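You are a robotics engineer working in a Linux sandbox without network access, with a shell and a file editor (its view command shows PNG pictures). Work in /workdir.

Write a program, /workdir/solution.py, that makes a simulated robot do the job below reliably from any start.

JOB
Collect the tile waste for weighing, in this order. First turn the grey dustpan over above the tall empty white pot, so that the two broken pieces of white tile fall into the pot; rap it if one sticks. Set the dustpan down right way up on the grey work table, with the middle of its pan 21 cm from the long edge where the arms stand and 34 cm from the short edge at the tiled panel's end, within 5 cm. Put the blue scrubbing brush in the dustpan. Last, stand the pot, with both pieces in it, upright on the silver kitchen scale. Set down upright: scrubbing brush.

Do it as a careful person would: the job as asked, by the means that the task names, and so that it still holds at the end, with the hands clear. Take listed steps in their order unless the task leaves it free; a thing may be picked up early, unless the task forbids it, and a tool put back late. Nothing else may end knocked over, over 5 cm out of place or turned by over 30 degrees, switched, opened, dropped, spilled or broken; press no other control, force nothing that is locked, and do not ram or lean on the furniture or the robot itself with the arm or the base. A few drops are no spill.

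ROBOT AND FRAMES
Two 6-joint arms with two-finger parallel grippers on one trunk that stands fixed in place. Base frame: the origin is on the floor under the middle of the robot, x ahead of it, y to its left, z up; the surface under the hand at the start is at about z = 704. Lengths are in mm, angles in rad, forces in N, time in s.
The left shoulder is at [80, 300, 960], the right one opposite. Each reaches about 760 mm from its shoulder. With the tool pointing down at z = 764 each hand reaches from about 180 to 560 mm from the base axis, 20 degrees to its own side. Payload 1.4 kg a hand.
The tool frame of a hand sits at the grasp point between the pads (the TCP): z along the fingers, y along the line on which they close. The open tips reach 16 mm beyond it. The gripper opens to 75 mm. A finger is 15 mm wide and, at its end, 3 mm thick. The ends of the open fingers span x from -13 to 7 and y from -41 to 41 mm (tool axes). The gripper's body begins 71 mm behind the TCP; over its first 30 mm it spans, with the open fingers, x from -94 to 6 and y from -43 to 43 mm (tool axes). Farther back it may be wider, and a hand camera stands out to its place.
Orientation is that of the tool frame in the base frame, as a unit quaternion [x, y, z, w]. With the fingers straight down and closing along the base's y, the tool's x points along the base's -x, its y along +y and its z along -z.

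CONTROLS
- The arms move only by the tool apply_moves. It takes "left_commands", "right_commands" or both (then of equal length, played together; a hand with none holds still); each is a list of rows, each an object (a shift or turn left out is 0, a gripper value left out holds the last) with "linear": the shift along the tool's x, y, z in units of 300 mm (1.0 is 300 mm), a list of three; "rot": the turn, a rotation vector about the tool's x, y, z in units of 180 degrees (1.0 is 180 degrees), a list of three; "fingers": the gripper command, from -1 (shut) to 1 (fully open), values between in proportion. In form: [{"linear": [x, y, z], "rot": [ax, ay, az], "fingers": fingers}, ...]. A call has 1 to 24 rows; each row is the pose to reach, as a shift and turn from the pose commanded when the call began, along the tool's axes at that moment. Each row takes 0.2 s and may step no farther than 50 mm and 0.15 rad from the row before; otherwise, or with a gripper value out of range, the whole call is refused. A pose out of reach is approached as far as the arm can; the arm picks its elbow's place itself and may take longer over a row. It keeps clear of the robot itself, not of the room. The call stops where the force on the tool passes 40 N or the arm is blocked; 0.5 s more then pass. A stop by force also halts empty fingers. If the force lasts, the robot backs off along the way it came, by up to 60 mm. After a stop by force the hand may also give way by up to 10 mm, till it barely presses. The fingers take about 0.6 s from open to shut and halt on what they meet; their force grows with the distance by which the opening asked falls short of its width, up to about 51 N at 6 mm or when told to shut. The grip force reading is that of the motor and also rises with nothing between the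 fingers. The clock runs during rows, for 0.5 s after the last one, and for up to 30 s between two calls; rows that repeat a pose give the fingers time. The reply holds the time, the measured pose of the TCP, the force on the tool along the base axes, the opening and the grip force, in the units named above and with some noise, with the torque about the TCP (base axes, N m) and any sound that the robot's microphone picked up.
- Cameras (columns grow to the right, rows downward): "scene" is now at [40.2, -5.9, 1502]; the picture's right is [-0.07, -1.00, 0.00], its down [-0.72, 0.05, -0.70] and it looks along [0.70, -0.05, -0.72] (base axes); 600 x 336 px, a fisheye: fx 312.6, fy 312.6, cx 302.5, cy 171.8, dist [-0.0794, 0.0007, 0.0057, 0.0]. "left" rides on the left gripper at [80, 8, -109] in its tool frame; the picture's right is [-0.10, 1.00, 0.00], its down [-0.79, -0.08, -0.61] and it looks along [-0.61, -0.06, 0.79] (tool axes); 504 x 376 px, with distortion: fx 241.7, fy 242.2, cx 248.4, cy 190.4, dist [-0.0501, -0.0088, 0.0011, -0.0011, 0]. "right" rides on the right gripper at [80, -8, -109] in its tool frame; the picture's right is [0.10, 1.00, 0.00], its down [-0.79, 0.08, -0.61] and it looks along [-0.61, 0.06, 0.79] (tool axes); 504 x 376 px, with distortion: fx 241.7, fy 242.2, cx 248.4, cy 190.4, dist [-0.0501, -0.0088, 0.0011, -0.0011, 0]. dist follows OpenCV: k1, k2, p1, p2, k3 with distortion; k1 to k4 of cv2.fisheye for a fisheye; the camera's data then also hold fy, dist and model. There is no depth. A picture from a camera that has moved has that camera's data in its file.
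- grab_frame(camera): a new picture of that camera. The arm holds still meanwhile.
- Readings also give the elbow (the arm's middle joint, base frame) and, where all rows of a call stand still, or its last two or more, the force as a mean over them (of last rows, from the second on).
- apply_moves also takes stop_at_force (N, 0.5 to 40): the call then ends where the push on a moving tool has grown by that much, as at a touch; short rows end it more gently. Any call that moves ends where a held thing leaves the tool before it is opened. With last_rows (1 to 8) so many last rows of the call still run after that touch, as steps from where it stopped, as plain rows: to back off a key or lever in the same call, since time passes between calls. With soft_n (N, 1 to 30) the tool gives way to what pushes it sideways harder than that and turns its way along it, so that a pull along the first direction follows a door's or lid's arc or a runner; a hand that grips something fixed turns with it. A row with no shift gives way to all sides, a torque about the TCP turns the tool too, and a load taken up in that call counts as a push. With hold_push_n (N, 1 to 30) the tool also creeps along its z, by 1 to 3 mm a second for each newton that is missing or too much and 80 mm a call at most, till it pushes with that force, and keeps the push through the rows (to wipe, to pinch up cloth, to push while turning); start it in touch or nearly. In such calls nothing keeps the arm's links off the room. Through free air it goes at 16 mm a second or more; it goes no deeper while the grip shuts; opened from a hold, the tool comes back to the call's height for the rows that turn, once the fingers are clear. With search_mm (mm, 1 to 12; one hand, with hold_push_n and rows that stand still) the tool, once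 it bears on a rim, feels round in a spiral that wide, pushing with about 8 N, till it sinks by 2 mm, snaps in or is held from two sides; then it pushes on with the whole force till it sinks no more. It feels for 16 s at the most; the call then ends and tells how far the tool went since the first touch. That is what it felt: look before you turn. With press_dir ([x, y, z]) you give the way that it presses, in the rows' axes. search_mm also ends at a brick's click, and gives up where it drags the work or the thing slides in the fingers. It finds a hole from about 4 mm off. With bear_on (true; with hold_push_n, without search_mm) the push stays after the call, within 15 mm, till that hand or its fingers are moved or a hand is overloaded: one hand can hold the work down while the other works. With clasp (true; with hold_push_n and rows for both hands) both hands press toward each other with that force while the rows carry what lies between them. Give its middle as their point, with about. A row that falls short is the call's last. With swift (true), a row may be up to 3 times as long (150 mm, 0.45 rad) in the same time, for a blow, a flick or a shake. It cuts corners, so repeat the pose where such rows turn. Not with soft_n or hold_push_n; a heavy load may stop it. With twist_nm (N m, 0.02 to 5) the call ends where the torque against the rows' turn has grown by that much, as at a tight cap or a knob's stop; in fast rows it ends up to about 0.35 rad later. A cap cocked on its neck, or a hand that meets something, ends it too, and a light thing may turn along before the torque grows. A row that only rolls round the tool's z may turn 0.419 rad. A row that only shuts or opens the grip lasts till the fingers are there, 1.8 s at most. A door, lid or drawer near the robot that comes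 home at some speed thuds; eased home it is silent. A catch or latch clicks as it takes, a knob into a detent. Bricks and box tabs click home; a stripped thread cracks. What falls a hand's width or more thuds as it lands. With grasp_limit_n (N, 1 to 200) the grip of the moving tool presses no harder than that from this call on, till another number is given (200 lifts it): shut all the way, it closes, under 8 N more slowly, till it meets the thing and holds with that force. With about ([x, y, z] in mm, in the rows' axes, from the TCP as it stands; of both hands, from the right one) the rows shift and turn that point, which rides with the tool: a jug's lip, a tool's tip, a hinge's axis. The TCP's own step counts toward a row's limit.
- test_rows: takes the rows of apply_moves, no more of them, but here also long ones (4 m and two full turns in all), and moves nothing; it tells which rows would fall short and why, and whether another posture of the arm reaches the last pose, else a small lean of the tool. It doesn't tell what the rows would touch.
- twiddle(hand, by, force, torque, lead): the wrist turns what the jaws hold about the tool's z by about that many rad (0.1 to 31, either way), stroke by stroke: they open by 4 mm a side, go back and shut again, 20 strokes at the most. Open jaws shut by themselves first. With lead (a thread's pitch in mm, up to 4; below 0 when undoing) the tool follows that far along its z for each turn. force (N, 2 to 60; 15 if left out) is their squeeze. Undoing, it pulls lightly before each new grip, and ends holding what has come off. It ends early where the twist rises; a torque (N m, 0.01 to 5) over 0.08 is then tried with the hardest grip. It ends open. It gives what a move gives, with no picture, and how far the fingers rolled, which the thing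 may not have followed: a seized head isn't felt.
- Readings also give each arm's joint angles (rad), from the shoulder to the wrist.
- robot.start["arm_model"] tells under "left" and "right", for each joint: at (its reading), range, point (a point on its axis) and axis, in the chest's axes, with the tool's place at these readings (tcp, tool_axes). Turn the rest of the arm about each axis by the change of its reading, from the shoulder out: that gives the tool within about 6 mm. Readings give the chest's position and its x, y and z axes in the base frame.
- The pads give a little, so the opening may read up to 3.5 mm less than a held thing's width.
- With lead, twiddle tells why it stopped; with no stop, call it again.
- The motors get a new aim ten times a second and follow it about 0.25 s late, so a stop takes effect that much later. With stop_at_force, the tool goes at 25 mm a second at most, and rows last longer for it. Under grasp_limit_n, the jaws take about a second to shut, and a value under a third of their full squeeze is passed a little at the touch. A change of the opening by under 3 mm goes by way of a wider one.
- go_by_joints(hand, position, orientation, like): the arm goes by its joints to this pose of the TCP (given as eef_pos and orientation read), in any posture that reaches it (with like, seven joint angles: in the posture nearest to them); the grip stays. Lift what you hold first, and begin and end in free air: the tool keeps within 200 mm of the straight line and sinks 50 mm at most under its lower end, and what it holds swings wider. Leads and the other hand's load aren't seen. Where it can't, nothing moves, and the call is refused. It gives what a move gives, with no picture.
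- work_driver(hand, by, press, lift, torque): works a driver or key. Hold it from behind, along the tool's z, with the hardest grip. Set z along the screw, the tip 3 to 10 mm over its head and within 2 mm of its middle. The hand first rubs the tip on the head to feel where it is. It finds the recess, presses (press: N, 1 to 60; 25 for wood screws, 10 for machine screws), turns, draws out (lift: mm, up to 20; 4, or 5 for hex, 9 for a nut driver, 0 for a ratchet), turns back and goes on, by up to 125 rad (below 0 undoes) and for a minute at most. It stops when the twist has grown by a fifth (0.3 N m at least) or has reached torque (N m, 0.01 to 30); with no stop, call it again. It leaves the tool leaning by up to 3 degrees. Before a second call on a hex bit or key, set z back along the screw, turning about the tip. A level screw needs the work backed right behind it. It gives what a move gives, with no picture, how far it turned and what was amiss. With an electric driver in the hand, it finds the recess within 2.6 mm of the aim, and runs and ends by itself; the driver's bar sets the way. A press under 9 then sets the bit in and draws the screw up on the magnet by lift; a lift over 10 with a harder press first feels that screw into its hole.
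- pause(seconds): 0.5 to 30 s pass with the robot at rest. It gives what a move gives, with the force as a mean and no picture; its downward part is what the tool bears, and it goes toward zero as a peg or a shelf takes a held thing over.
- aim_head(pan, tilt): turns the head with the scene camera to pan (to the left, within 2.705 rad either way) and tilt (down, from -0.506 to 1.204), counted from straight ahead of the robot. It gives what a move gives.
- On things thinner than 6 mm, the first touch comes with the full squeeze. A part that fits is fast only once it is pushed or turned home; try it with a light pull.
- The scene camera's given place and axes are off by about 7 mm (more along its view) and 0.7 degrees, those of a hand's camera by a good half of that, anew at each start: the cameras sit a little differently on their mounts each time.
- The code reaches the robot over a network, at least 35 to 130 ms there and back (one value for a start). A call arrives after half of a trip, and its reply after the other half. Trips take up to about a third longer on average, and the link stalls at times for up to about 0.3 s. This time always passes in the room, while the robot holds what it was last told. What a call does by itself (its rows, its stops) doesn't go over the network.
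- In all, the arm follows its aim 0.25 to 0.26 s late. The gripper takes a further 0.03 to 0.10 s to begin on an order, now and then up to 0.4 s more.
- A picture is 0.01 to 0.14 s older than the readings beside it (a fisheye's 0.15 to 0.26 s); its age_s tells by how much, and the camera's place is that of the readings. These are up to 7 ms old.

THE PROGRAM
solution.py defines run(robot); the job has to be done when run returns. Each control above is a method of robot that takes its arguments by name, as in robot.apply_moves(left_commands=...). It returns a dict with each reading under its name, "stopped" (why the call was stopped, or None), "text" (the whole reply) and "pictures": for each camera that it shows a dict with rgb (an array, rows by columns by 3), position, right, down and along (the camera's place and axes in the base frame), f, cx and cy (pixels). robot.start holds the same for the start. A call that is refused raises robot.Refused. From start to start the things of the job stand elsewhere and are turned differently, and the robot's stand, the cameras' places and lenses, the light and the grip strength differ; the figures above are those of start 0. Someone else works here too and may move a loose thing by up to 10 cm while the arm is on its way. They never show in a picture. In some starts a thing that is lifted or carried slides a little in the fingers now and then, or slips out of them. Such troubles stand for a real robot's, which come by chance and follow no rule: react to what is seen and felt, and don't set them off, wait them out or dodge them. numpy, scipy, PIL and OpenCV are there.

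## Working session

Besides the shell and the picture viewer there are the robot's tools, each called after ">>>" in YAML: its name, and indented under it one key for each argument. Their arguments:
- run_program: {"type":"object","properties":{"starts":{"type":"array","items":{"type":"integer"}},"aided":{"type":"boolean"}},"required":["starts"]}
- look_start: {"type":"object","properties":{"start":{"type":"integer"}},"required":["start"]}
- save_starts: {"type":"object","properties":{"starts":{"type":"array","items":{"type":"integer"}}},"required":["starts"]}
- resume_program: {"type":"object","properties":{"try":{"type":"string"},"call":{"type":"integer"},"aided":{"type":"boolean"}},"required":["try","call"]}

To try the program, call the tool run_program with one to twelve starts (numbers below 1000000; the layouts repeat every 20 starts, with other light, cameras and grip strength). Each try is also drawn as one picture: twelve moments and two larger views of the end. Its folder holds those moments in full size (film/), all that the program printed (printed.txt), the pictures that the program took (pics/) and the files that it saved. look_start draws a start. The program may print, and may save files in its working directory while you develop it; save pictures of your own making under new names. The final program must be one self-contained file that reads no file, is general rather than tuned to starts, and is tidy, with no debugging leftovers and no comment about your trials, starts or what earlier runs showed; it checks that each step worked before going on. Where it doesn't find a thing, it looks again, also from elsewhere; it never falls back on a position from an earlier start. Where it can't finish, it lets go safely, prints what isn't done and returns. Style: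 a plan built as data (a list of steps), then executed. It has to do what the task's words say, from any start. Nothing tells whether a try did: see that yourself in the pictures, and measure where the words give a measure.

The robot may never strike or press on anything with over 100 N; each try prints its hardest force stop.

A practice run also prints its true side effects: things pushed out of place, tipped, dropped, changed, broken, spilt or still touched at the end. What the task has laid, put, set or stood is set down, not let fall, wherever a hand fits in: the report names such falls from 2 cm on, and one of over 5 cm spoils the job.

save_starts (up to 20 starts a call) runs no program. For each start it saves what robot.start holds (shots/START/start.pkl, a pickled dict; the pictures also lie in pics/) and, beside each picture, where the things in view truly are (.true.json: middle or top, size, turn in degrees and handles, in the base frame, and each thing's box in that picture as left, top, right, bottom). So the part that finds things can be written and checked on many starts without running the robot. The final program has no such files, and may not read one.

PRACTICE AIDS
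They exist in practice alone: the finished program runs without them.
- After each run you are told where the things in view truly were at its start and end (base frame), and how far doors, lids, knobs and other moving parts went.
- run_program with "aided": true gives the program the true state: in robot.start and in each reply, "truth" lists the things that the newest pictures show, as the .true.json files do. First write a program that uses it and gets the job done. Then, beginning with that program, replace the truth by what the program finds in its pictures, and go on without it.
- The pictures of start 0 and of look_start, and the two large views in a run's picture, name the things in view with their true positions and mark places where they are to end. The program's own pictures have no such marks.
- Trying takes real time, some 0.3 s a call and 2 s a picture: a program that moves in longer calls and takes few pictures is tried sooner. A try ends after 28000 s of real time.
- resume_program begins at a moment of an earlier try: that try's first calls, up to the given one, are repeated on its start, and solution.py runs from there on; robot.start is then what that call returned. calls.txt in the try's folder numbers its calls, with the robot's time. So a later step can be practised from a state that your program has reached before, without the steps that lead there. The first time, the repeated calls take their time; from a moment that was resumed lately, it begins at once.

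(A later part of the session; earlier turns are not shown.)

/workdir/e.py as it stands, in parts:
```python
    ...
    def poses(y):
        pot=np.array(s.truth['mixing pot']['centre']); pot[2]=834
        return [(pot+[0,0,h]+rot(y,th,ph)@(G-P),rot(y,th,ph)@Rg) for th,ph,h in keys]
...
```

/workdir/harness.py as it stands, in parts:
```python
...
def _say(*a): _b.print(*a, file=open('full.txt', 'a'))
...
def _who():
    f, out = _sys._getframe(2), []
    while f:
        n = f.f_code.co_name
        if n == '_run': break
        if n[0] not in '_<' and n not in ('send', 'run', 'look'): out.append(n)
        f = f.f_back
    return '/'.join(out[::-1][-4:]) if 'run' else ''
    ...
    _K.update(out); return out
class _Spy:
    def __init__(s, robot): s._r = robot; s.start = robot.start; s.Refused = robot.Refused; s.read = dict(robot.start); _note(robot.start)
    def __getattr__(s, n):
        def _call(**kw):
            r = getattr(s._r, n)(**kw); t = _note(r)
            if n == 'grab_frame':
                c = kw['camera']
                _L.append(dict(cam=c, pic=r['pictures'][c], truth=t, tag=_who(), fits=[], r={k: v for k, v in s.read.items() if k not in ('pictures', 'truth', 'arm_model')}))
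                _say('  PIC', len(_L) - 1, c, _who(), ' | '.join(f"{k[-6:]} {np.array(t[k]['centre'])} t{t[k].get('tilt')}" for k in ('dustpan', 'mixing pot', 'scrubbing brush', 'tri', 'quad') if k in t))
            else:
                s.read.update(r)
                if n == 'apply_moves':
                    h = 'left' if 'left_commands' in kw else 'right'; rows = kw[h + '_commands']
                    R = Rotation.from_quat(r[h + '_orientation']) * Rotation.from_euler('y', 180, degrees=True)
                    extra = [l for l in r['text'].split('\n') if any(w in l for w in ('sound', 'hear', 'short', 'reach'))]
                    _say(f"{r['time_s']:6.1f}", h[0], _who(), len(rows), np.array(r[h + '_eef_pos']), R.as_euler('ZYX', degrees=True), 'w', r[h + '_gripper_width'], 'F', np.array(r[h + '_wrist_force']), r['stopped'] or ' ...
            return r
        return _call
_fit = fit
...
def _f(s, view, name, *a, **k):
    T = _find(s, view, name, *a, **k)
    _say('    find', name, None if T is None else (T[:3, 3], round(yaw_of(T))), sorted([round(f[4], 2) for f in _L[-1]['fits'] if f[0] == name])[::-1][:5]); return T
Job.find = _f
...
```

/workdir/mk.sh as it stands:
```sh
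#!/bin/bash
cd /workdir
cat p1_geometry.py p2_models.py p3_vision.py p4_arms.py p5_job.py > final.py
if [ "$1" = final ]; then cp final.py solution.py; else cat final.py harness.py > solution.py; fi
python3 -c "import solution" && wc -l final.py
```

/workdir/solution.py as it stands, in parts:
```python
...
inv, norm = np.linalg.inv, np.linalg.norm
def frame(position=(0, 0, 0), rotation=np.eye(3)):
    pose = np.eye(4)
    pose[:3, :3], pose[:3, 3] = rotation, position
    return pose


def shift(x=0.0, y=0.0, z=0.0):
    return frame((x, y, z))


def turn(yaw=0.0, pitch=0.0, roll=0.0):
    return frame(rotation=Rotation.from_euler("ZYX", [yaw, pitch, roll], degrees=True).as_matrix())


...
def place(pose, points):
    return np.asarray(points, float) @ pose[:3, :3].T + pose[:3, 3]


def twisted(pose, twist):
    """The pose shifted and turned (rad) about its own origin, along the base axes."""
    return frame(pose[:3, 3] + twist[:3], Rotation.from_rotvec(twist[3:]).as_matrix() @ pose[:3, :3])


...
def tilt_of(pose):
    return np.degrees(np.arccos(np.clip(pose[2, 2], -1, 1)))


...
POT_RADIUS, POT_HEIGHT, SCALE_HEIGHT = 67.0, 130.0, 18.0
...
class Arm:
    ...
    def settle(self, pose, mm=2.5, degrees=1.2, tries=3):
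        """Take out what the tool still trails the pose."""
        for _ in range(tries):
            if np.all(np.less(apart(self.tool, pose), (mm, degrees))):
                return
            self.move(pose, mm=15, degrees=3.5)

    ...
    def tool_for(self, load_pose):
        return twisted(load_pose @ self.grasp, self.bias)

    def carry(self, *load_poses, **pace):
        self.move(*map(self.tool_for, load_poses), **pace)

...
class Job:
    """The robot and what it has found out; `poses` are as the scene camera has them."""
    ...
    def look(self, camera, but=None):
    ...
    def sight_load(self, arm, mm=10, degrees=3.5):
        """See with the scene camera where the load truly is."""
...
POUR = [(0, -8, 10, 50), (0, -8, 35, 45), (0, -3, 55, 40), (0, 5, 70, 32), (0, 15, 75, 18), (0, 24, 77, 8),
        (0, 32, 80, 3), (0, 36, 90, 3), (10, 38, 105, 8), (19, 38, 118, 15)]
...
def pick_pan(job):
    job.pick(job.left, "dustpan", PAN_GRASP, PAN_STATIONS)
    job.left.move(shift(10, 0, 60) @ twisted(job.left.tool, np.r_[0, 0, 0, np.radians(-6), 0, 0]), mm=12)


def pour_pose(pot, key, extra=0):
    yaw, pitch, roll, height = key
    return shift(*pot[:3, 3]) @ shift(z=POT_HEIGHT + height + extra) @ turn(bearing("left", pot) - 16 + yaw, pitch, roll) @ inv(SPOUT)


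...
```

```bash
cd /workdir && cut -c1-260 runs/018_start3/full.txt | head -150
```

```text
   4.3 r bring_pot_near/survey/park/move 11 [ 230.3 -579.5  980.2] [-59.4 -30.   -0.1] w 74.7 F [ 2.  -0.2  0.1] 
   7.1 l bring_pot_near/survey/park/move 11 [230.3 578.2 980.7] [ 59.4 -30.2  -0.1] w 75.1 F [-3.3 -6.5 -4.9] 
  PIC 0 scene bring_pot_near/survey ustpan [542.  15. 736.] t0 | ng pot [ 500. -222.  769.] t0 |  brush [478. 392. 746.] t0 | tri [650. -28. 714.] t4 | quad [562. -20. 711.] t0
    find dustpan (array([576.1,  18.9, 703.4]), 0) [np.float64(0.8), np.float64(0.53), np.float64(0.47), np.float64(0.37)]
    fit dustpan q 0.81 [579.2  19.7 697.7] [ 0.5 -0.3  0.4] moved [ 3.   0.7 -5.7] 0.5
    find table (array([336.1, 490.8, 703.5]), 1) [np.float64(0.88), np.float64(0.72), np.float64(0.71), np.float64(0.56)]
    find scale (array([ 486.4, -459.5,  702.4]), 0) [np.float64(0.76), np.float64(0.62), np.float64(0.47), np.float64(0.41)]
    find dustpan (array([579. ,  19.3, 703.6]), 0) [np.float64(0.81), np.float64(0.81), np.float64(0.8), np.float64(0.55), np.float64(0.53)]
    find pot (array([ 500.6, -222.2,  705.1]), -1) [np.float64(0.5), np.float64(0.29), np.float64(0.27), np.float64(0.25)]
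    find brush (array([475.3, 401.4, 704.2]), -26) [np.float64(0.79), np.float64(0.21), np.float64(0.08), np.float64(0.05)]
  20.8 r bring_pot_near/pick_pot/pick/fingers 2 [ 230.1 -579.9  980.5] [-59.7 -30.1   0. ] w 48.2 F [0.3 0.7 0.5] 
  23.6 r bring_pot_near/pick_pot/pick/move 11 [ 503.6 -264.1  939.6] [ -0.4 -20.2   5.1] w 48.2 F [-10.1  -0.9  -2.3] 
  24.4 r bring_pot_near/pick_pot/pick/move 1 [ 505.3 -259.5  937.5] [ -0.1 -20.5   5.5] w 48.2 F [-0.6 -0.4  2.3] 
  25.1 r pick_pot/pick/settle/move 1 [ 502.6 -258.   931.5] [  0.3 -19.6   5.4] w 48.2 F [-7.1 -1.  -1.8] 
  PIC 1 right bring_pot_near/pick_pot/pick ustpan [542.  15. 736.] t0 | ng pot [ 500. -222.  769.] t0 |  brush [478. 392. 746.] t0 | tri [650. -28. 714.] t4 | quad [562. -20. 711.] t0
    fit pot q 0.76 [ 519.  -217.4  706.1] [ 1.5 -2.6  0.9] moved [18.4  4.8  1.1] 3.2
  27.1 r bring_pot_near/pick_pot/pick/move 4 [ 513.5 -278.1  872.9] [  0.1 -22.4   6.2] w 48.2 F [1.5 0.3 1.6] 
  27.8 r pick_pot/pick/settle/move 1 [ 513.1 -282.   872.7] [ -0.1 -22.4   6.5] w 48.2 F [0.3 1.2 0.9] 
  PIC 2 right bring_pot_near/pick_pot/pick ustpan [542.  15. 736.] t0 | ng pot [ 500. -222.  769.] t0 |  brush [478. 392. 746.] t0 | tri [650. -28. 714.] t4 | quad [562. -20. 711.] t0
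    fit pot q 0.60 [ 518.8 -222.1  705.3] [-0.9 -3.3  0.8] moved [-0.2 -4.7 -0.8] 1.1
  29.7 r bring_pot_near/pick_pot/pick/move 4 [ 516.3 -284.4  799.6] [ -0.  -23.3   6.4] w 48.2 F [-1.7  0.2  2. ] 
  PIC 3 right bring_pot_near/pick_pot/pick ustpan [542.  15. 736.] t0 | ng pot [ 500. -222.  769.] t0 |  brush [478. 392. 746.] t0 | tri [650. -28. 714.] t4 | quad [562. -20. 711.] t0
    fit pot q 0.65 [ 514.2 -222.9  703.9] [ 0.2 -2.9  0.8] moved [-4.7 -0.8 -1.5] 0.5
  31.6 r bring_pot_near/pick_pot/pick/fingers 2 [ 516.6 -284.6  798.6] [ -0.1 -23.6   6.5] w 4.5 F [0.6 0.9 1.4] 
  32.8 r bring_pot_near/stand_pot/carry/move 3 [ 508.5 -285.1  811.4] [ -0.1 -21.2   6.5] w 4.5 F [ 0.1  0.4 -3.5] 
  33.6 r bring_pot_near/stand_pot/settle/move 1 [ 514.4 -286.3  818.6] [ -0.1 -22.9   6.1] w 4.5 F [ 3.3  0.7 -3.3] 
  35.3 r bring_pot_near/stand_pot/carry/move 5 [ 452.8 -219.8  823.7] [ 11.7 -24.5   5.4] w 4.5 F [ 6.3 -0.7 -1.7] 
  PIC 4 scene bring_pot_near/stand_pot/sight_load ustpan [542.  15. 736.] t0 | ng pot [ 442. -163.  793.] t1 |  brush [478. 392. 746.] t0 | tri [650. -28. 714.] t4 | quad [562. -20. 711.] t0
    fit pot q 0.65 [ 439.9 -157.8  738.6] [ 9.4 -0.1  1.3] moved [13.3  2.6  8.9] 2.6
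  36.6 r bring_pot_near/stand_pot/settle/move 2 [ 434.4 -216.6  810.9] [ 12.9 -24.5   3.8] w 4.5 F [ 6.9  0.3 -2. ] 
  37.8 r stand_pot/set_down/carry/move 3 [ 438.6 -215.6  800.4] [ 12.5 -26.    4. ] w 4.5 F [-0.3 -0.6  5.2] 
  38.5 r bring_pot_near/stand_pot/set_down/move 1 [ 439.6 -215.6  798.7] [ 12.4 -26.    4.2] w 4.5 F [ 0.6 -2.3 10.5] 
  40.4 r bring_pot_near/stand_pot/set_down/fingers 2 [ 438.6 -216.6  800. ] [ 12.4 -25.9   4.2] w 48.3 F [-1.9 -0.3  0.8] 
  41.8 r bring_pot_near/stand_pot/set_down/move 4 [ 435.  -215.6  852.4] [ 12.3 -24.8   4.4] w 48.3 F [ 0.4 -1.7 -3.2] 
  45.0 r bring_pot_near/survey/park/move 13 [ 228.1 -578.4  982.4] [-60.  -30.8   0.5] w 48.3 F [-2.4  2.4 -2. ] 
  PIC 5 scene bring_pot_near/survey ustpan [542.  15. 736.] t0 | ng pot [ 430. -159.  769.] t0 |  brush [478. 392. 746.] t0 | tri [650. -28. 714.] t4 | quad [562. -20. 711.] t0
    find dustpan (array([579.4,  18.6, 704.6]), 0) [np.float64(0.82), np.float64(0.81), np.float64(0.56), np.float64(0.45), np.float64(0.38)]
    find pot (array([ 428.7, -158.4,  706.5]), -1) [np.float64(0.57), np.float64(0.57), np.float64(0.32), np.float64(0.25), np.float64(0.24)]
    find brush (array([476.3, 401.2, 704.8]), -26) [np.float64(0.8), np.float64(0.8), np.float64(0.19), np.float64(0.15), np.float64(0.07)]
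  53.0 l empty_pan/pick_pan/pick/fingers 2 [229.9 579.1 981.3] [ 59.6 -30.    0.1] w 44.1 F [-2.3 -2.9 -1.4] 
  56.4 l empty_pan/pick_pan/pick/move 14 [480.8  81.8 899.8] [  0.6 -41.8  -0.2] w 44.1 F [-7.   4.9 -0.8] 
  58.0 l empty_pan/pick_pan/pick/move 5 [483.   76.6 825.7] [  1.  -42.3  -0.8] w 44.1 F [-3.4  2.1  1.9] 
  58.8 l pick_pan/pick/settle/move 1 [478.8  77.8 819.5] [  0.5 -42.1   0.1] w 44.1 F [0.4 1.8 2. ] 
  PIC 6 left empty_pan/pick_pan/pick ustpan [542.  15. 736.] t0 | ng pot [ 430. -159.  769.] t0 |  brush [478. 392. 746.] t0 | tri [650. -28. 714.] t4 | quad [562. -20. 711.] t0
    fit dustpan q 0.73 [582.7  10.1 714.2] [-2.1 -3.1  1.8] moved [ 3.4 -8.5  9.6] 4.4
  61.4 l empty_pan/pick_pan/pick/move 5 [533.1 131.  791.4] [ -4.2 -44.6   3.2] w 44.1 F [-4.1  2.1  1.6] 
  62.2 l pick_pan/pick/settle/move 1 [538.3 129.3 795.6] [ -4.1 -45.4   2.6] w 44.1 F [-3.9  1.   0.4] 
  PIC 7 left empty_pan/pick_pan/pick ustpan [542.  15. 736.] t0 | ng pot [ 430. -159.  769.] t0 |  brush [478. 392. 746.] t0 | tri [650. -28. 714.] t4 | quad [562. -20. 711.] t0
    fit dustpan q 0.74 [580.8  14.  709. ] [-1.7 -3.1  2.7] moved [-1.9  3.9 -5.2] 1.0
  64.2 l empty_pan/pick_pan/pick/move 4 [550.  134.  735.9] [ -4.6 -44.8   3.9] w 44.1 F [-4.   1.1  2.3] 
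  PIC 8 left empty_pan/pick_pan/pick ustpan [542.  15. 736.] t0 | ng pot [ 430. -159.  769.] t0 |  brush [478. 392. 746.] t0 | tri [650. -28. 714.] t4 | quad [562. -20. 711.] t0
    fit dustpan q 0.75 [569.2   7.8 706.9] [-6.3 -2.5  2.9] moved [-11.7  -6.2  -2.2] 4.6
  65.7 l empty_pan/pick_pan/pick/fingers 2 [551.4 134.4 736.6] [ -4.8 -45.    3.7] w 2.5 F [-3.5  1.4  2.5] 
  67.5 l empty_pan/pick_pan/move 6 [539.1 148.6 759.4] [ -2.6 -39.5   1.6] w 2.5 F [ 0.3 -0.6 -6.8] 
  69.5 l empty_pan/carry/move 7 [541.  147.2 913.8] [ -4.3 -50.    3. ] w 2.5 F [ 6.9 -2.1 -4.9] 
  PIC 9 scene empty_pan/sight_load ustpan [530.  34. 910.] t5 | ng pot [ 430. -159.  769.] t0 |  brush [478. 392. 746.] t0 | tri [638. -10. 897.] t9 | quad [552.  -1. 888.] t5
    fit dustpan q 0.83 [568.1  38.3 884.6] [ 0.3 -5.  -0.2] moved [-3.4  6.9 -0.6] 0.3
  72.8 l empty_pan/carry/move 12 [593.4  87.4 958.9] [-89.1 -50.2  28.6] w 2.5 F [-7.7  0.7 -4.6] 
  PIC 10 scene empty_pan/sight_load ustpan [477.  56. 930.] t17 | ng pot [ 430. -159.  769.] t0 |  brush [478. 392. 746.] t0 | tri [430. -36. 902.] t17 | quad [455.  24. 902.] t17
    fit dustpan q 0.82 [492.2  20.7 920.1] [-67.  -11.1  11.7] moved [-6.5 -0.8 19.2] 3.9
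  74.4 l empty_pan/settle/move 3 [585.5  90.  922.2] [-87.4 -48.   25.4] w 2.5 F [-4.6  1.9 -2.6] 
  75.2 l empty_pan/settle/move 1 [584.2  92.4 915. ] [-86.6 -47.3  25.1] w 2.5 F [ 0.7  0.7 -0.1] 
  77.4 l empty_pan/carry/move 8 [531.6  91.9 987.7] [-102.1  -38.1   51.7] w 2.5 F [ 8.2 -3.1 -2.4] 
  PIC 11 scene empty_pan/sight_load ustpan [432.  64. 912.] t34 | ng pot [ 430. -159.  769.] t0 |  brush [478. 392. 746.] t0 | tri [396. -14. 850.] t34 | quad [373.  51. 841.] t34
    fit dustpan q 0.72 [450.2  33.8 909.4] [-68.   -7.3  30.7] moved [-2.7 -0.5  0.9] 2.0
  79.0 l empty_pan/settle/move 2 [ 533.2   87.9 1004.3] [-103.6  -36.8   56.3] w 2.5 F [ 5.6 -1.8 -2. ] 
  81.0 l empty_pan/carry/move 7 [ 476.2   53.  1068.2] [-110.3  -20.3   71.4] w 2.5 F [ 3.8 -3.4 -1.3] 
  PIC 12 scene empty_pan/sight_load ustpan [413.  41. 950.] t58 | ng pot [ 430. -159.  769.] t0 |  brush [478. 392. 746.] t0 | tri [395. -30. 844.] t58 | quad [385.  46. 861.] t58
    fit dustpan q 0.78 [445.1  15.8 946.8] [-71.6  -3.1  57.9] moved [12.7 -1.3 -8.3] 4.7
  82.3 l empty_pan/settle/move 2 [ 468.8   58.  1077.2] [-105.4  -21.4   69.3] w 2.5 F [ 1.8  0.1 -5.8] 
  84.7 l empty_pan/carry/move 9 [ 425.7    7.3 1133.2] [-107.4   -7.    77.3] w 2.5 F [-1.   3.3 -4.5] 
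  PIC 13 scene empty_pan/sight_load ustpan [ 387.   11. 1002.] t73 | ng pot [ 430. -159.  769.] t0 | tri [395. -38. 884.] t73 | quad [375.  33. 912.] t73
    fit dustpan q 0.66 [ 421.2   -9.6 1003.7] [-67.7   3.2  73.6] moved [ 3.7 -2.1  2.6] 3.3
  86.0 l empty_pan/settle/move 2 [ 430.9    5.6 1124.3] [-106.    -7.9   74.1] w 2.5 F [-3.   2.8 -4.6] 
  87.8 l empty_pan/carry/move 6 [ 434.   -45.5 1141.2] [-106.4    1.8   71.8] w 2.5 F [-3.   7.6 -6.7] 
  PIC 14 scene empty_pan/sight_load ustpan [ 391.  -22. 1014.] t75 | ng pot [ 430. -159.  769.] t0 | tri [394. -49. 889.] t74 | quad [376.  15. 930.] t74
    fit dustpan q 0.52 [ 425.8  -40.2 1008.3] [-69.   13.1  72.9] moved [ 2.4 -0.5 -1.1] 2.5
  88.9 l empty_pan/settle/move 1 [ 431.7  -45.4 1138.2] [-106.7    2.7   71. ] w 2.5 F [ 0.7  0.2 -3.1] 
  90.6 l empty_pan/carry/move 5 [ 439.7  -88.4 1143. ] [-107.7   10.7   66.5] w 2.5 F [-4.4  9.6 -8.6] 
  92.2 l empty_pan/carry/move 5 [ 447.5 -137.3 1148.5] [-109.6   17.7   63.3] w 2.5 F [-2.8  7.1 -5.3] 
  94.0 l empty_pan/carry/move 6 [ 417.5 -175.5 1135.4] [-115.    28.    65.3] w 2.5 F [  5.  -11.1   0.7] 
  95.8 l empty_pan/carry/move 6 [ 364.4 -207.1 1155.4] [-109.2   37.    74.9] w 2.5 F [-0.6  1.9 -0.9]  heard: thud, thud, thud, thud
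  97.6 l empty_pan/carry/move 6 [ 324.2 -243.3 1126.3] [-105.1   46.1   80. ] w 2.5 F [ 0.5  3.6 -1.6]  heard: thud
  98.8 l empty_pan/carry/move 21 [ 370.8 -206.8 1166.9] [-109.6   38.6   73.1] w 2.5 F [ 1.6 -6.7 -1.2]  left hand out of reach, approached as far as the arm can: row 3 (row 3: the arm is stretched; short by 18.0 mm and 0.07 rad)
  PIC 15 scene empty_pan/sight_load ustpan [ 362. -123. 1067.] t102 | ng pot [ 432. -169.  769.] t0 |  brush [478. 392. 746.] t0
    fit dustpan q 0.73 [ 402.1 -134.8 1068.8] [-57.   38.3 105.1] moved [12.2 -8.1 10.8] 0.7
 103.8 l place_pan/carry/move 20 [484.1 285.7 897.8] [  0.2 -41.8   7.8] w 2.5 F [-4.3  0.  -0.8] 
  PIC 16 scene place_pan/sight_load ustpan [489. 165. 894.] t3 | ng pot [ 503. -226.  769.] t0 |  brush [478. 392. 746.] t0
    fit dustpan q 0.82 [518.3 174.5 868.5] [7.5 2.9 2.6] moved [ -6.   11.9 -11.8] 7.1
 106.3 l place_pan/carry/move 8 [521.5 265.7 753.5] [ -3.4 -43.2   4.4] w 2.5 F [-5.3  0.8  0.3] 
  PIC 17 scene place_pan/sight_load ustpan [515. 149. 755.] t1 | ng pot [ 503. -226.  769.] t0 |  brush [478. 392. 746.] t0
    fit dustpan q 0.79 [545.1 154.1 728.2] [2.4 1.8 0.6] moved [ 0.5  4.7 -2.8] 1.1
 107.5 l place_pan/settle/move 1 [525.7 262.1 756. ] [ -5.6 -46.1   3.7] w 2.5 F [ 1.4 -1.2 -1.4] 
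 108.3 l place_pan/settle/move 1 [519.4 263.  751.3] [ -5.3 -45.3   3.8] w 2.5 F [ 0.6 -0.3 -0.9] 
 109.6 l place_pan/set_down/carry/move 3 [527.6 265.8 735.2] [ -4.4 -46.9   3.3] w 2.6 F [-3.7 -0.3  7.4] 
 110.4 l place_pan/set_down/move 1 [535.  265.  733.8] [ -4.4 -48.7   3.2] w 2.6 F [-5.4  0.   9.1] 
 111.6 l place_pan/set_down/fingers 2 [536.1 263.3 731.3] [ -2.8 -49.    1.5] w 44.3 F [-3.2  0.3  3.8] 
 113.0 l place_pan/set_down/move 4 [531.3 263.1 780.7] [ -2.5 -47.1   1.2] w 44.3 F [ 1.8 -0.6 -3.5] 
 116.4 l place_pan/survey/park/move 14 [231.2 581.  979.3] [ 59.6 -30.2  -0.9] w 44.3 F [-1.8 -5.5 -2.8] 
  PIC 18 scene place_pan/survey ustpan [526. 142. 736.] t0 | ng pot [ 503. -226.  769.] t0 |  brush [478. 392. 746.] t0
    find dustpan (array([560.8, 147. , 704.6]), 0) [np.float64(0.79), np.float64(0.36), np.float64(0.34), np.float64(0.3), np.float64(0.25)]
    find brush (array([476. , 401.2, 704.2]), -27) [np.float64(0.82), np.float64(0.81), np.float64(0.22), np.float64(0.15), np.float64(0.14)]
 121.9 l place_brush/pick/fingers 2 [230.5 581.6 979.8] [ 59.6 -29.9  -0.7] w 66.2 F [-1.2 -2.2 -2.1] 
 124.9 l place_brush/pick/move 12 [468.2 411.6 903.1] [-26.1 -20.2   0.5] w 66.2 F [-7.4 -1.5 -1.3] 
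 126.1 l place_brush/pick/move 3 [469.1 406.1 864.2] [-27.2 -19.9   0.1] w 66.2 F [1.1 0.4 2.1] 
 126.9 l place_brush/pick/settle/move 1 [466.9 405.5 859.5] [-27.2 -19.8   0.1] w 66.2 F [-0.3  0.4  1.8] 
  PIC 19 left place_brush/pick ustpan [526. 142. 736.] t0 | ng pot [ 503. -226.  769.] t0 |  brush [478. 392. 746.] t0
    fit brush q 0.80 [492.3 406.7 700.5] [-30.    0.9   5.1] moved [16.3  5.5 -3.7] 6.0
 128.3 l place_brush/pick/move 3 [479.9 399.7 816.6] [-32.  -19.8   4.9] w 66.2 F [0.7 0.5 1.6] 
  PIC 20 left place_brush/pick ustpan [526. 142. 736.] t0 | ng pot [ 503. -226.  769.] t0 |  brush [478. 392. 746.] t0
    fit brush q 0.77 [491.6 404.  702.3] [-29.7   0.9   6.3] moved [-0.7 -2.7  1.8] 1.2
 129.8 l place_brush/pick/move 3 [478.6 403.  773. ] [-32.4 -19.    7. ] w 66.2 F [-0.7  0.5  2.2] 
  PIC 21 left place_brush/pick ustpan [526. 142. 736.] t0 | ng pot [ 503. -226.  769.] t0 |  brush [478. 392. 746.] t0
    fit brush q 0.65 [487.7 401.9 702.7] [-29.5  -0.1   6.6] moved [-3.9 -2.1  0.4] 1.1
 130.8 l place_brush/pick/move 1 [472.  399.3 766. ] [-31.7 -19.    6.4] w 66.2 F [ 3.   1.4 -1. ] 
 131.6 l place_brush/pick/settle/move 1 [472.8 399.4 767.6] [-31.8 -19.4   6.6] w 66.2 F [ 4.9  0.8 -3.1] 
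 132.4 l place_brush/pick/settle/move 1 [475.5 399.7 774.6] [-31.9 -20.1   7.4] w 66.2 F [ 2.9  1.  -2.6] 
  PIC 22 left place_brush/pick ustpan [526. 142. 736.] t0 | ng pot [ 503. -226.  769.] t0 |  brush [478. 392. 746.] t0
    fit brush q 0.65 [488.6 400.6 703.7] [-29.7  -0.9   5.9] moved [ 1.  -1.2  1. ] 1.1
 134.0 l place_brush/pick/fingers 2 [475.1 398.7 774.4] [-31.8 -20.3   7.2] w 24.9 F [-0.4  0.4  0.3] 
 135.8 l place_brush/carry/move 6 [470.9 396.7 848.1] [-31.5 -19.3   6.1] w 24.9 F [-0.4 -0.8 -5.8] 
 138.5 l place_brush/move 10 [563.2 151.6 864.6] [-79.  -15.9   7.6] w 24.9 F [-15.2   5.6  -3. ] 
 139.3 l place_brush/settle/move 1 [562.3 152.  852.3] [-78.7 -15.3   6. ] w 24.9 F [-4.5  1.7 -1.9] 
 141.5 l place_brush/set_down/carry/move 8 [565.9 149.  782.8] [-79.1 -16.1   6.8] w 24.9 F [ 5.6 -0.5  2.6] 
 142.3 l place_brush/set_down/move 1 [568.1 146.4 780.7] [-79.5 -16.9   7.2] w 24.9 F [-2.3  0.8  3.7] 
 143.5 l place_brush/set_down/fingers 2 [563.5 148.  770. ] [-79.1 -16.5   6.2] w 66.0 F [-4.9  2.4  0.7] 
 144.7 l place_brush/set_down/move 3 [559.3 149.4 815.3] [-78.7 -15.8   4.9] w 66.0 F [-1.4  0.7 -2.9] 
 149.5 l place_brush/survey/park/move 20 [231.3 578.6 985.6] [ 59.7 -30.3  -0.8] w 66.0 F [-3.2 -4.9 -3.9] 
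  PIC 23 scene place_brush/survey ustpan [526. 142. 736.] t0 | ng pot [ 503. -226.  769.] t0 |  brush [566. 151. 750.] t0
    find dustpan (array([558.7, 146.1, 705.7]), 0) [np.float64(0.8), np.float64(0.79), np.float64(0.52), np.float64(0.39), np.float64(0.28)]
    find brush (array([569.7, 156.1, 706.1]), -73) [np.float64(0.75), np.float64(0.75), np.float64(0.2), np.float64(0.18), np.float64(0.13)]
    find pot (array([ 504.4, -225. ,  704.5]), 0) [np.float64(0.52), np.float64(0.32), np.float64(0.28), np.float64(0.26), np.float64(0.16)]
    find scale (array([ 484.6, -457.6,  706. ]), 1) [np.float64(0.77), np.float64(0.75), np.float64(0.75), np.float64(0.49), np.float64(0.41)]
 158.3 r weigh_pot/pick_pot/pick/fingers 2 [ 228.7 -579.7  983.5] [-60.4 -30.9   0.6] w 48.3 F [-1.3  0.7 -0.8] 
 161.1 r weigh_pot/pick_pot/pick/move 11 [ 507.  -263.5  938.3] [ -1.2 -20.4   5.6] w 48.3 F [-9.6 -0.7 -2.8] 
 161.9 r weigh_pot/pick_pot/pick/move 1 [ 507.2 -262.8  936.1] [ -0.3 -20.    5.4] w 48.3 F [-0.9  0.   1.2] 
 162.7 r pick_pot/pick/settle/move 1 [ 506.3 -261.6  933.7] [ -0.1 -19.8   5.4] w 48.3 F [ 0.5 -1.   1.3] 
  PIC 24 right weigh_pot/pick_pot/pick ustpan [526. 142. 736.] t0 | ng pot [ 503. -226.  769.] t0 |  brush [566. 151. 750.] t0 | tri [ 504. -226.  712.] t0
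    fit pot q 0.73 [ 522.1 -221.1  706.9] [-1.2 -2.5  1. ] moved [17.7  4.   2.3] 2.9
 164.5 r weigh_pot/pick_pot/pick/move 4 [ 516.4 -281.2  874.6] [ -0.2 -22.    6.5] w 48.3 F [-2.8  0.6  0.9] 
 165.3 r pick_pot/pick/settle/move 1 [ 515.8 -284.9  871. ] [ -0.2 -22.2   6.2] w 48.3 F [1.5 1.4 1. ] 
  PIC 25 right weigh_pot/pick_pot/pick ustpan [526. 142. 736.] t0 | ng pot [ 503. -226.  769.] t0 |  brush [566. 151. 750.] t0 | tri [ 504. -226.  712.] t0
    fit pot q 0.67 [ 522.3 -226.3  705.5] [-0.6 -3.2  0.6] moved [ 0.2 -5.2 -1.4] 1.0
 167.2 r weigh_pot/pick_pot/pick/move 4 [ 519.9 -290.8  801.8] [ -0.8 -23.7   6.1] w 48.3 F [2.5 0.7 2.5] 
 167.9 r pick_pot/pick/settle/move 1 [ 517.6 -290.1  797.4] [ -0.8 -23.1   6.3] w 48.3 F [-5.5  0.2  2.1] 
  PIC 26 right weigh_pot/pick_pot/pick ustpan [526. 142. 736.] t0 | ng pot [ 503. -226.  769.] t0 |  brush [566. 151. 750.] t0
    fit pot q 0.62 [ 517.4 -226.5  703.7] [ 0.9 -2.8  0.6] moved [-5.  -0.2 -1.8] 1.0
 169.9 r weigh_pot/pick_pot/pick/fingers 2 [ 517.7 -290.1  797.1] [ -0.7 -23.2   6.1] w 4.8 F [-1.9 -0.5  1.4] 
 171.4 r weigh_pot/stand_pot/carry/move 5 [ 510.5 -289.4  835.3] [ -0.6 -20.7   6.1] w 4.4 F [-1.3  0.2 -3.7] 
 172.2 r weigh_pot/stand_pot/settle/move 1 [ 517.6 -290.1  843.9] [ -0.8 -22.9   6. ] w 4.4 F [ 0.8  0.6 -3.2] 
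```

View /workdir/runs/018_start3/film.png

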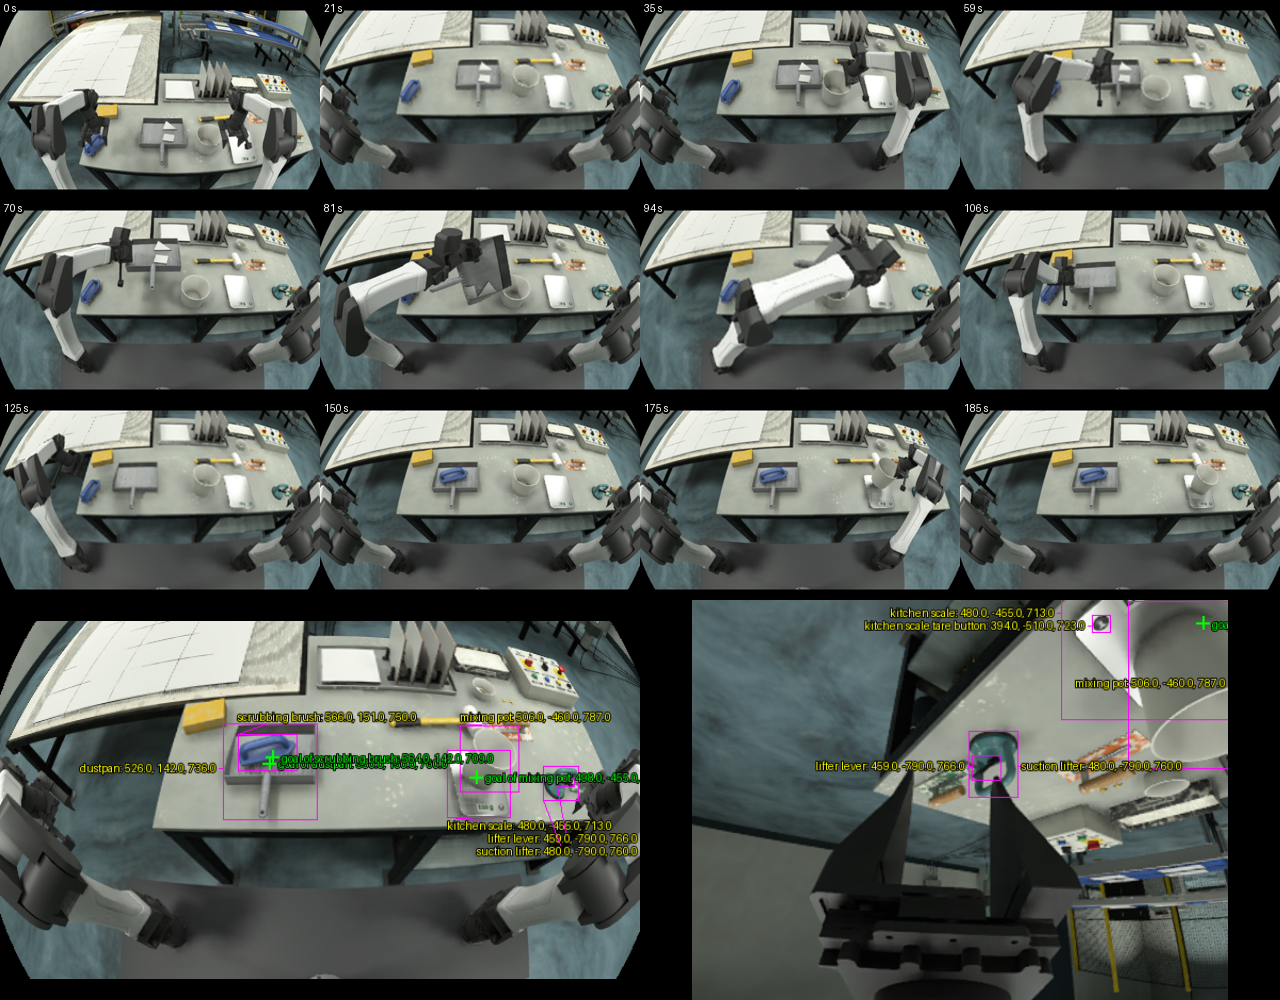

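```bash
cd /workdir && python3 - <<'E'
s=open('harness.py').read()
s=s.replace("class _Spy:",'''from scipy.optimize import least_squares as _lsq
def _pan6(t, guess):
    d = t['dustpan']; c = np.array(d['centre']); h = np.array(d['handles'][0]); top = t.get('dustpan top'); k = np.array([1, 1, 1, .01, .01, .01])
    def res(x):
        T = twisted(guess, x * k)
        r = [place(T, (-38, 0, 32)) - c, place(T, (-156, 0, 49)) - h, [2 * (tilt_of(T) - d['tilt'])], x[3:] * .02]
        if top: r.append(place(T, (0, 0, 5)) - top['top'])
        return np.concatenate(r)
    return twisted(guess, _lsq(res, np.full(6, .01)).x * k)
def _pourlog(t, r):
    if 'dustpan' not in t or _J[0] is None or _J[0].left.load != 'dustpan': return
    H = frame(r['left_eef_pos'], Rotation.from_quat(r['left_orientation']).as_matrix())
    T = _pan6(t, H @ inv(_J[0].left.grasp)); rim = np.array(_K['mixing pot']['centre']) + (0, 0, 65); e = Rotation.from_matrix(T[:3, :3]).as_euler('ZYX', degrees=True)
    Y = turn(-e[0])
    _say('      TRUE pan', e, 'corner', place(Y, place(T, (133, -122, 1)) - rim).round(), *[f"{n} in pan {place(inv(T), t[n]['centre']).round()} pot {place(Y, t[n]['centre'] - rim).round()}" for n in ('tri', 'quad') if n in t])
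_init = Job.__init__
def _i(s, *a): _J[0] = s; _init(s, *a)
Job.__init__ = _i
class _Spy:''')
s=s.replace("r['stopped'] or '', *extra)\n","r['stopped'] or '', *extra)\n                    if 'empty_pan' in _who() or 'pour' in _who(): _pourlog(t, r)\n")
s=s.replace("sorted([round(f[4], 2)","sorted([round(float(f[4]), 2)")
open('harness.py','w').write(s)
E
cat > x1.py <<'E'

def empty_pan(job):
    arm = job.left
    pick_pan(job)
    arm.carry(shift(z=POT_HEIGHT + 55) @ job.poses["dustpan"] @ turn(0, -6), mm=25)
    view = job.sight_load(arm)
    for index, key in enumerate(POUR):
        pose = pour_pose(job.poses["pot"], key)
        if index < 5:
            arm.carry(pose, degrees=6 if index < 1 else 3.5 if index < 3 else 2)
            job.sight_load(arm)
            arm.settle(arm.tool_for(pose), 5, 2.5, 2)
        else:
            for f in (.33, .67, 1):
                job.look('left')
                arm.carry(pour_pose(job.poses["pot"], np.array(POUR[index-1])*(1-f)+f*np.array(key)), degrees=2)
PLAN=[bring_pot_near, empty_pan]
E
./mk.sh; cat x1.py >> solution.py; grep -n "text" runs/018_start3/full.txt | head -3; grep -A1 -E "empty_pan/carry" runs/018_start0/full.txt | grep -v PIC | cut -c1-250 | tail -22
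```

```text
724 final.py
  34.1 l empty_pan/carry/move 6 [439.3 333.2 903.9] [  2.  -47.5  -4.7] w 2.3 F [ 0.7  0.7 -6.2] 
--
  37.1 l empty_pan/carry/move 10 [554.8 255.2 950.3] [-73.9 -51.   23. ] w 2.3 F [-7.1 -1.4 -3.6] 
--
  41.7 l empty_pan/carry/move 8 [488.6 234.2 997.1] [-86.5 -41.5  45.3] w 2.3 F [ 4.5  1.4 -3.3] 
--
  45.6 l empty_pan/carry/move 6 [ 440.   189.1 1083.3] [-95.7 -24.3  65.5] w 2.3 F [ 4.7 -0.1 -1. ] 
--
  48.1 l empty_pan/carry/move 8 [ 407.5  133.3 1125.2] [-97.6  -9.7  73.8] w 2.3 F [ 1.8  1.  -1.8] 
--
  51.1 l empty_pan/carry/move 6 [ 424.5   85.2 1143.2] [-97.6  -2.2  70.8] w 2.3 F [-3.   6.4 -8.6] 
--
  54.1 l empty_pan/carry/move 5 [ 450.5   40.3 1147.1] [-98.    5.8  62.5] w 2.3 F [-4.3  6.5 -8.9] 
  55.9 l empty_pan/carry/move 6 [ 461.8   -4.9 1148.9] [-100.9   14.2   58.8] w 2.3 F [-3.9  7.5 -7.7] 
  57.7 l empty_pan/carry/move 6 [ 437.7  -46.3 1150.4] [-106.5   23.1   61.5] w 2.3 F [ 1.4 -1.6 -0.7] 
  59.7 l empty_pan/carry/move 7 [ 396.6  -92.3 1142.3] [-102.4   34.    69. ] w 2.3 F [ 1.6 -4.6  0.4]  heard: thud, thud, thud
  61.6 l empty_pan/carry/move 6 [ 364.  -132.9 1132.1] [-98.   42.6  75.4] w 2.3 F [ 0.2 -4.  -2.5] 
  66.4 l empty_pan/carry/move 21 [537.9 261.2 948.7] [-62.  -44.9  13.8] w 2.3 F [-9.1 -0.9 -5.6] 
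```

>>> run_program:
  starts: [0,15]
  aided: true

```text
start 0: the program ran to its end; ended at 69 s after 62 calls; force stops 0; side effects: dustpan tipped; dustpan is still touched; picture: runs/019_start0/film.png
truly, at the start (base frame, mm): dustpan middle [442.0, 205.0, 736.0], turned 0.0 degrees; mixing pot middle [442.0, -35.0, 769.0], turned -3.0 degrees; broken tile piece middle [550.0, 162.0, 714.0], turned -90.0 degrees; broken tile piece middle [462.0, 170.0, 711.0], turned -90.0 degrees; work table front strip top [380.0, -20.0, 704.0], turned -90.0 degrees; scrubbing brush middle [342.0, 474.0, 746.0], turned -160.0 degrees; dustpan top [480.0, 205.0, 709.0], turned 0.0 degrees; kitchen scale pan top [398.0, -265.0, 722.0], turned -90.0 degrees; kitchen scale middle [380.0, -265.0, 713.0], turned -90.0 degrees; kitchen scale tare button middle [294.0, -320.0, 723.0], slid to -0.0 (shut 0.0, open 2.0); rubber mallet middle [600.0, -175.0, 733.0], turned -87.0 degrees; tiling sponge middle [630.0, 475.0, 727.0]; notched spreader middle [600.0, -574.0, 739.0], turned -86.0 degrees; suction lifter middle [380.0, -690.0, 760.0], turned -90.0 degrees
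truly, at the end (base frame, mm): dustpan middle [338.0, -50.0, 1045.0], turned -41.0 degrees; mixing pot middle [463.0, -48.0, 769.0], turned -12.0 degrees; broken tile piece middle [460.0, -61.0, 712.0], turned 149.0 degrees; broken tile piece middle [465.0, -36.0, 719.0], turned -11.0 degrees; work table front strip top [380.0, -20.0, 704.0], turned -90.0 degrees; scrubbing brush middle [342.0, 474.0, 746.0], turned -160.0 degrees; lifter lever middle [359.0, -690.0, 766.0], turned to 48.0 degrees (shut 48.0, open 0.0); suction lifter middle [380.0, -690.0, 760.0], turned -90.0 degrees; grout float middle [380.0, -870.0, 739.0], turned -98.0 degrees; kitchen scale middle [380.0, -265.0, 713.0], turned -90.0 degrees
truly, parts that move: kitchen scale tare button slides from 0 (shut) to 2 (open) mm: -0 at the start, -0 to -0 on the way, -0 at the end; lifter lever turns from 48 (shut) to 0 (open) degrees: 48 at the start, 48 to 48 on the way, 48 at the end

start 15: the program ran to its end; ended at 78 s after 66 calls; force stops 0; side effects: dustpan tipped; dustpan is still touched; picture: runs/019_start15/film.png
truly, at the start (base frame, mm): dustpan middle [492.0, 197.0, 736.0], turned 0.0 degrees; mixing pot middle [482.0, -44.0, 769.0], turned 179.0 degrees; broken tile piece middle [600.0, 154.0, 714.0], turned -90.0 degrees; broken tile piece middle [512.0, 162.0, 711.0], turned -90.0 degrees; work table front strip top [430.0, -70.0, 704.0], turned -90.0 degrees; scrubbing brush middle [367.0, 441.0, 746.0], turned -143.0 degrees; dustpan top [530.0, 197.0, 709.0], turned 0.0 degrees; kitchen scale pan top [448.0, -273.0, 722.0], turned -90.0 degrees; kitchen scale tare button middle [344.0, -328.0, 723.0], slid to -0.0 (shut 0.0, open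 2.0); kitchen scale middle [430.0, -273.0, 713.0], turned -90.0 degrees; rubber mallet middle [650.0, -183.0, 733.0], turned -87.0 degrees; tiling sponge middle [680.0, 425.0, 727.0]; notched spreader middle [650.0, -624.0, 739.0], turned -86.0 degrees
truly, at the end (base frame, mm): dustpan middle [371.0, -54.0, 1033.0], turned -37.0 degrees; mixing pot middle [480.0, -65.0, 769.0], turned -173.0 degrees; broken tile piece middle [480.0, -73.0, 712.0], turned 166.0 degrees; broken tile piece middle [338.0, -114.0, 708.0], turned 127.0 degrees; work table front strip top [430.0, -70.0, 704.0], turned -90.0 degrees; scrubbing brush middle [367.0, 441.0, 746.0], turned -143.0 degrees; lifter lever middle [409.0, -740.0, 766.0], turned to 48.0 degrees (shut 48.0, open 0.0); suction lifter middle [430.0, -740.0, 760.0], turned -90.0 degrees; kitchen scale tare button middle [344.0, -328.0, 723.0], slid to -0.0 (shut 0.0, open 2.0); kitchen scale middle [430.0, -273.0, 713.0], turned -90.0 degrees
truly, parts that move: kitchen scale tare button slides from 0 (shut) to 2 (open) mm: -0 at the start, -0 to -0 on the way, -0 at the end; lifter lever turns from 48 (shut) to 0 (open) degrees: 48 at the start, 48 to 48 on the way, 48 at the end
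```

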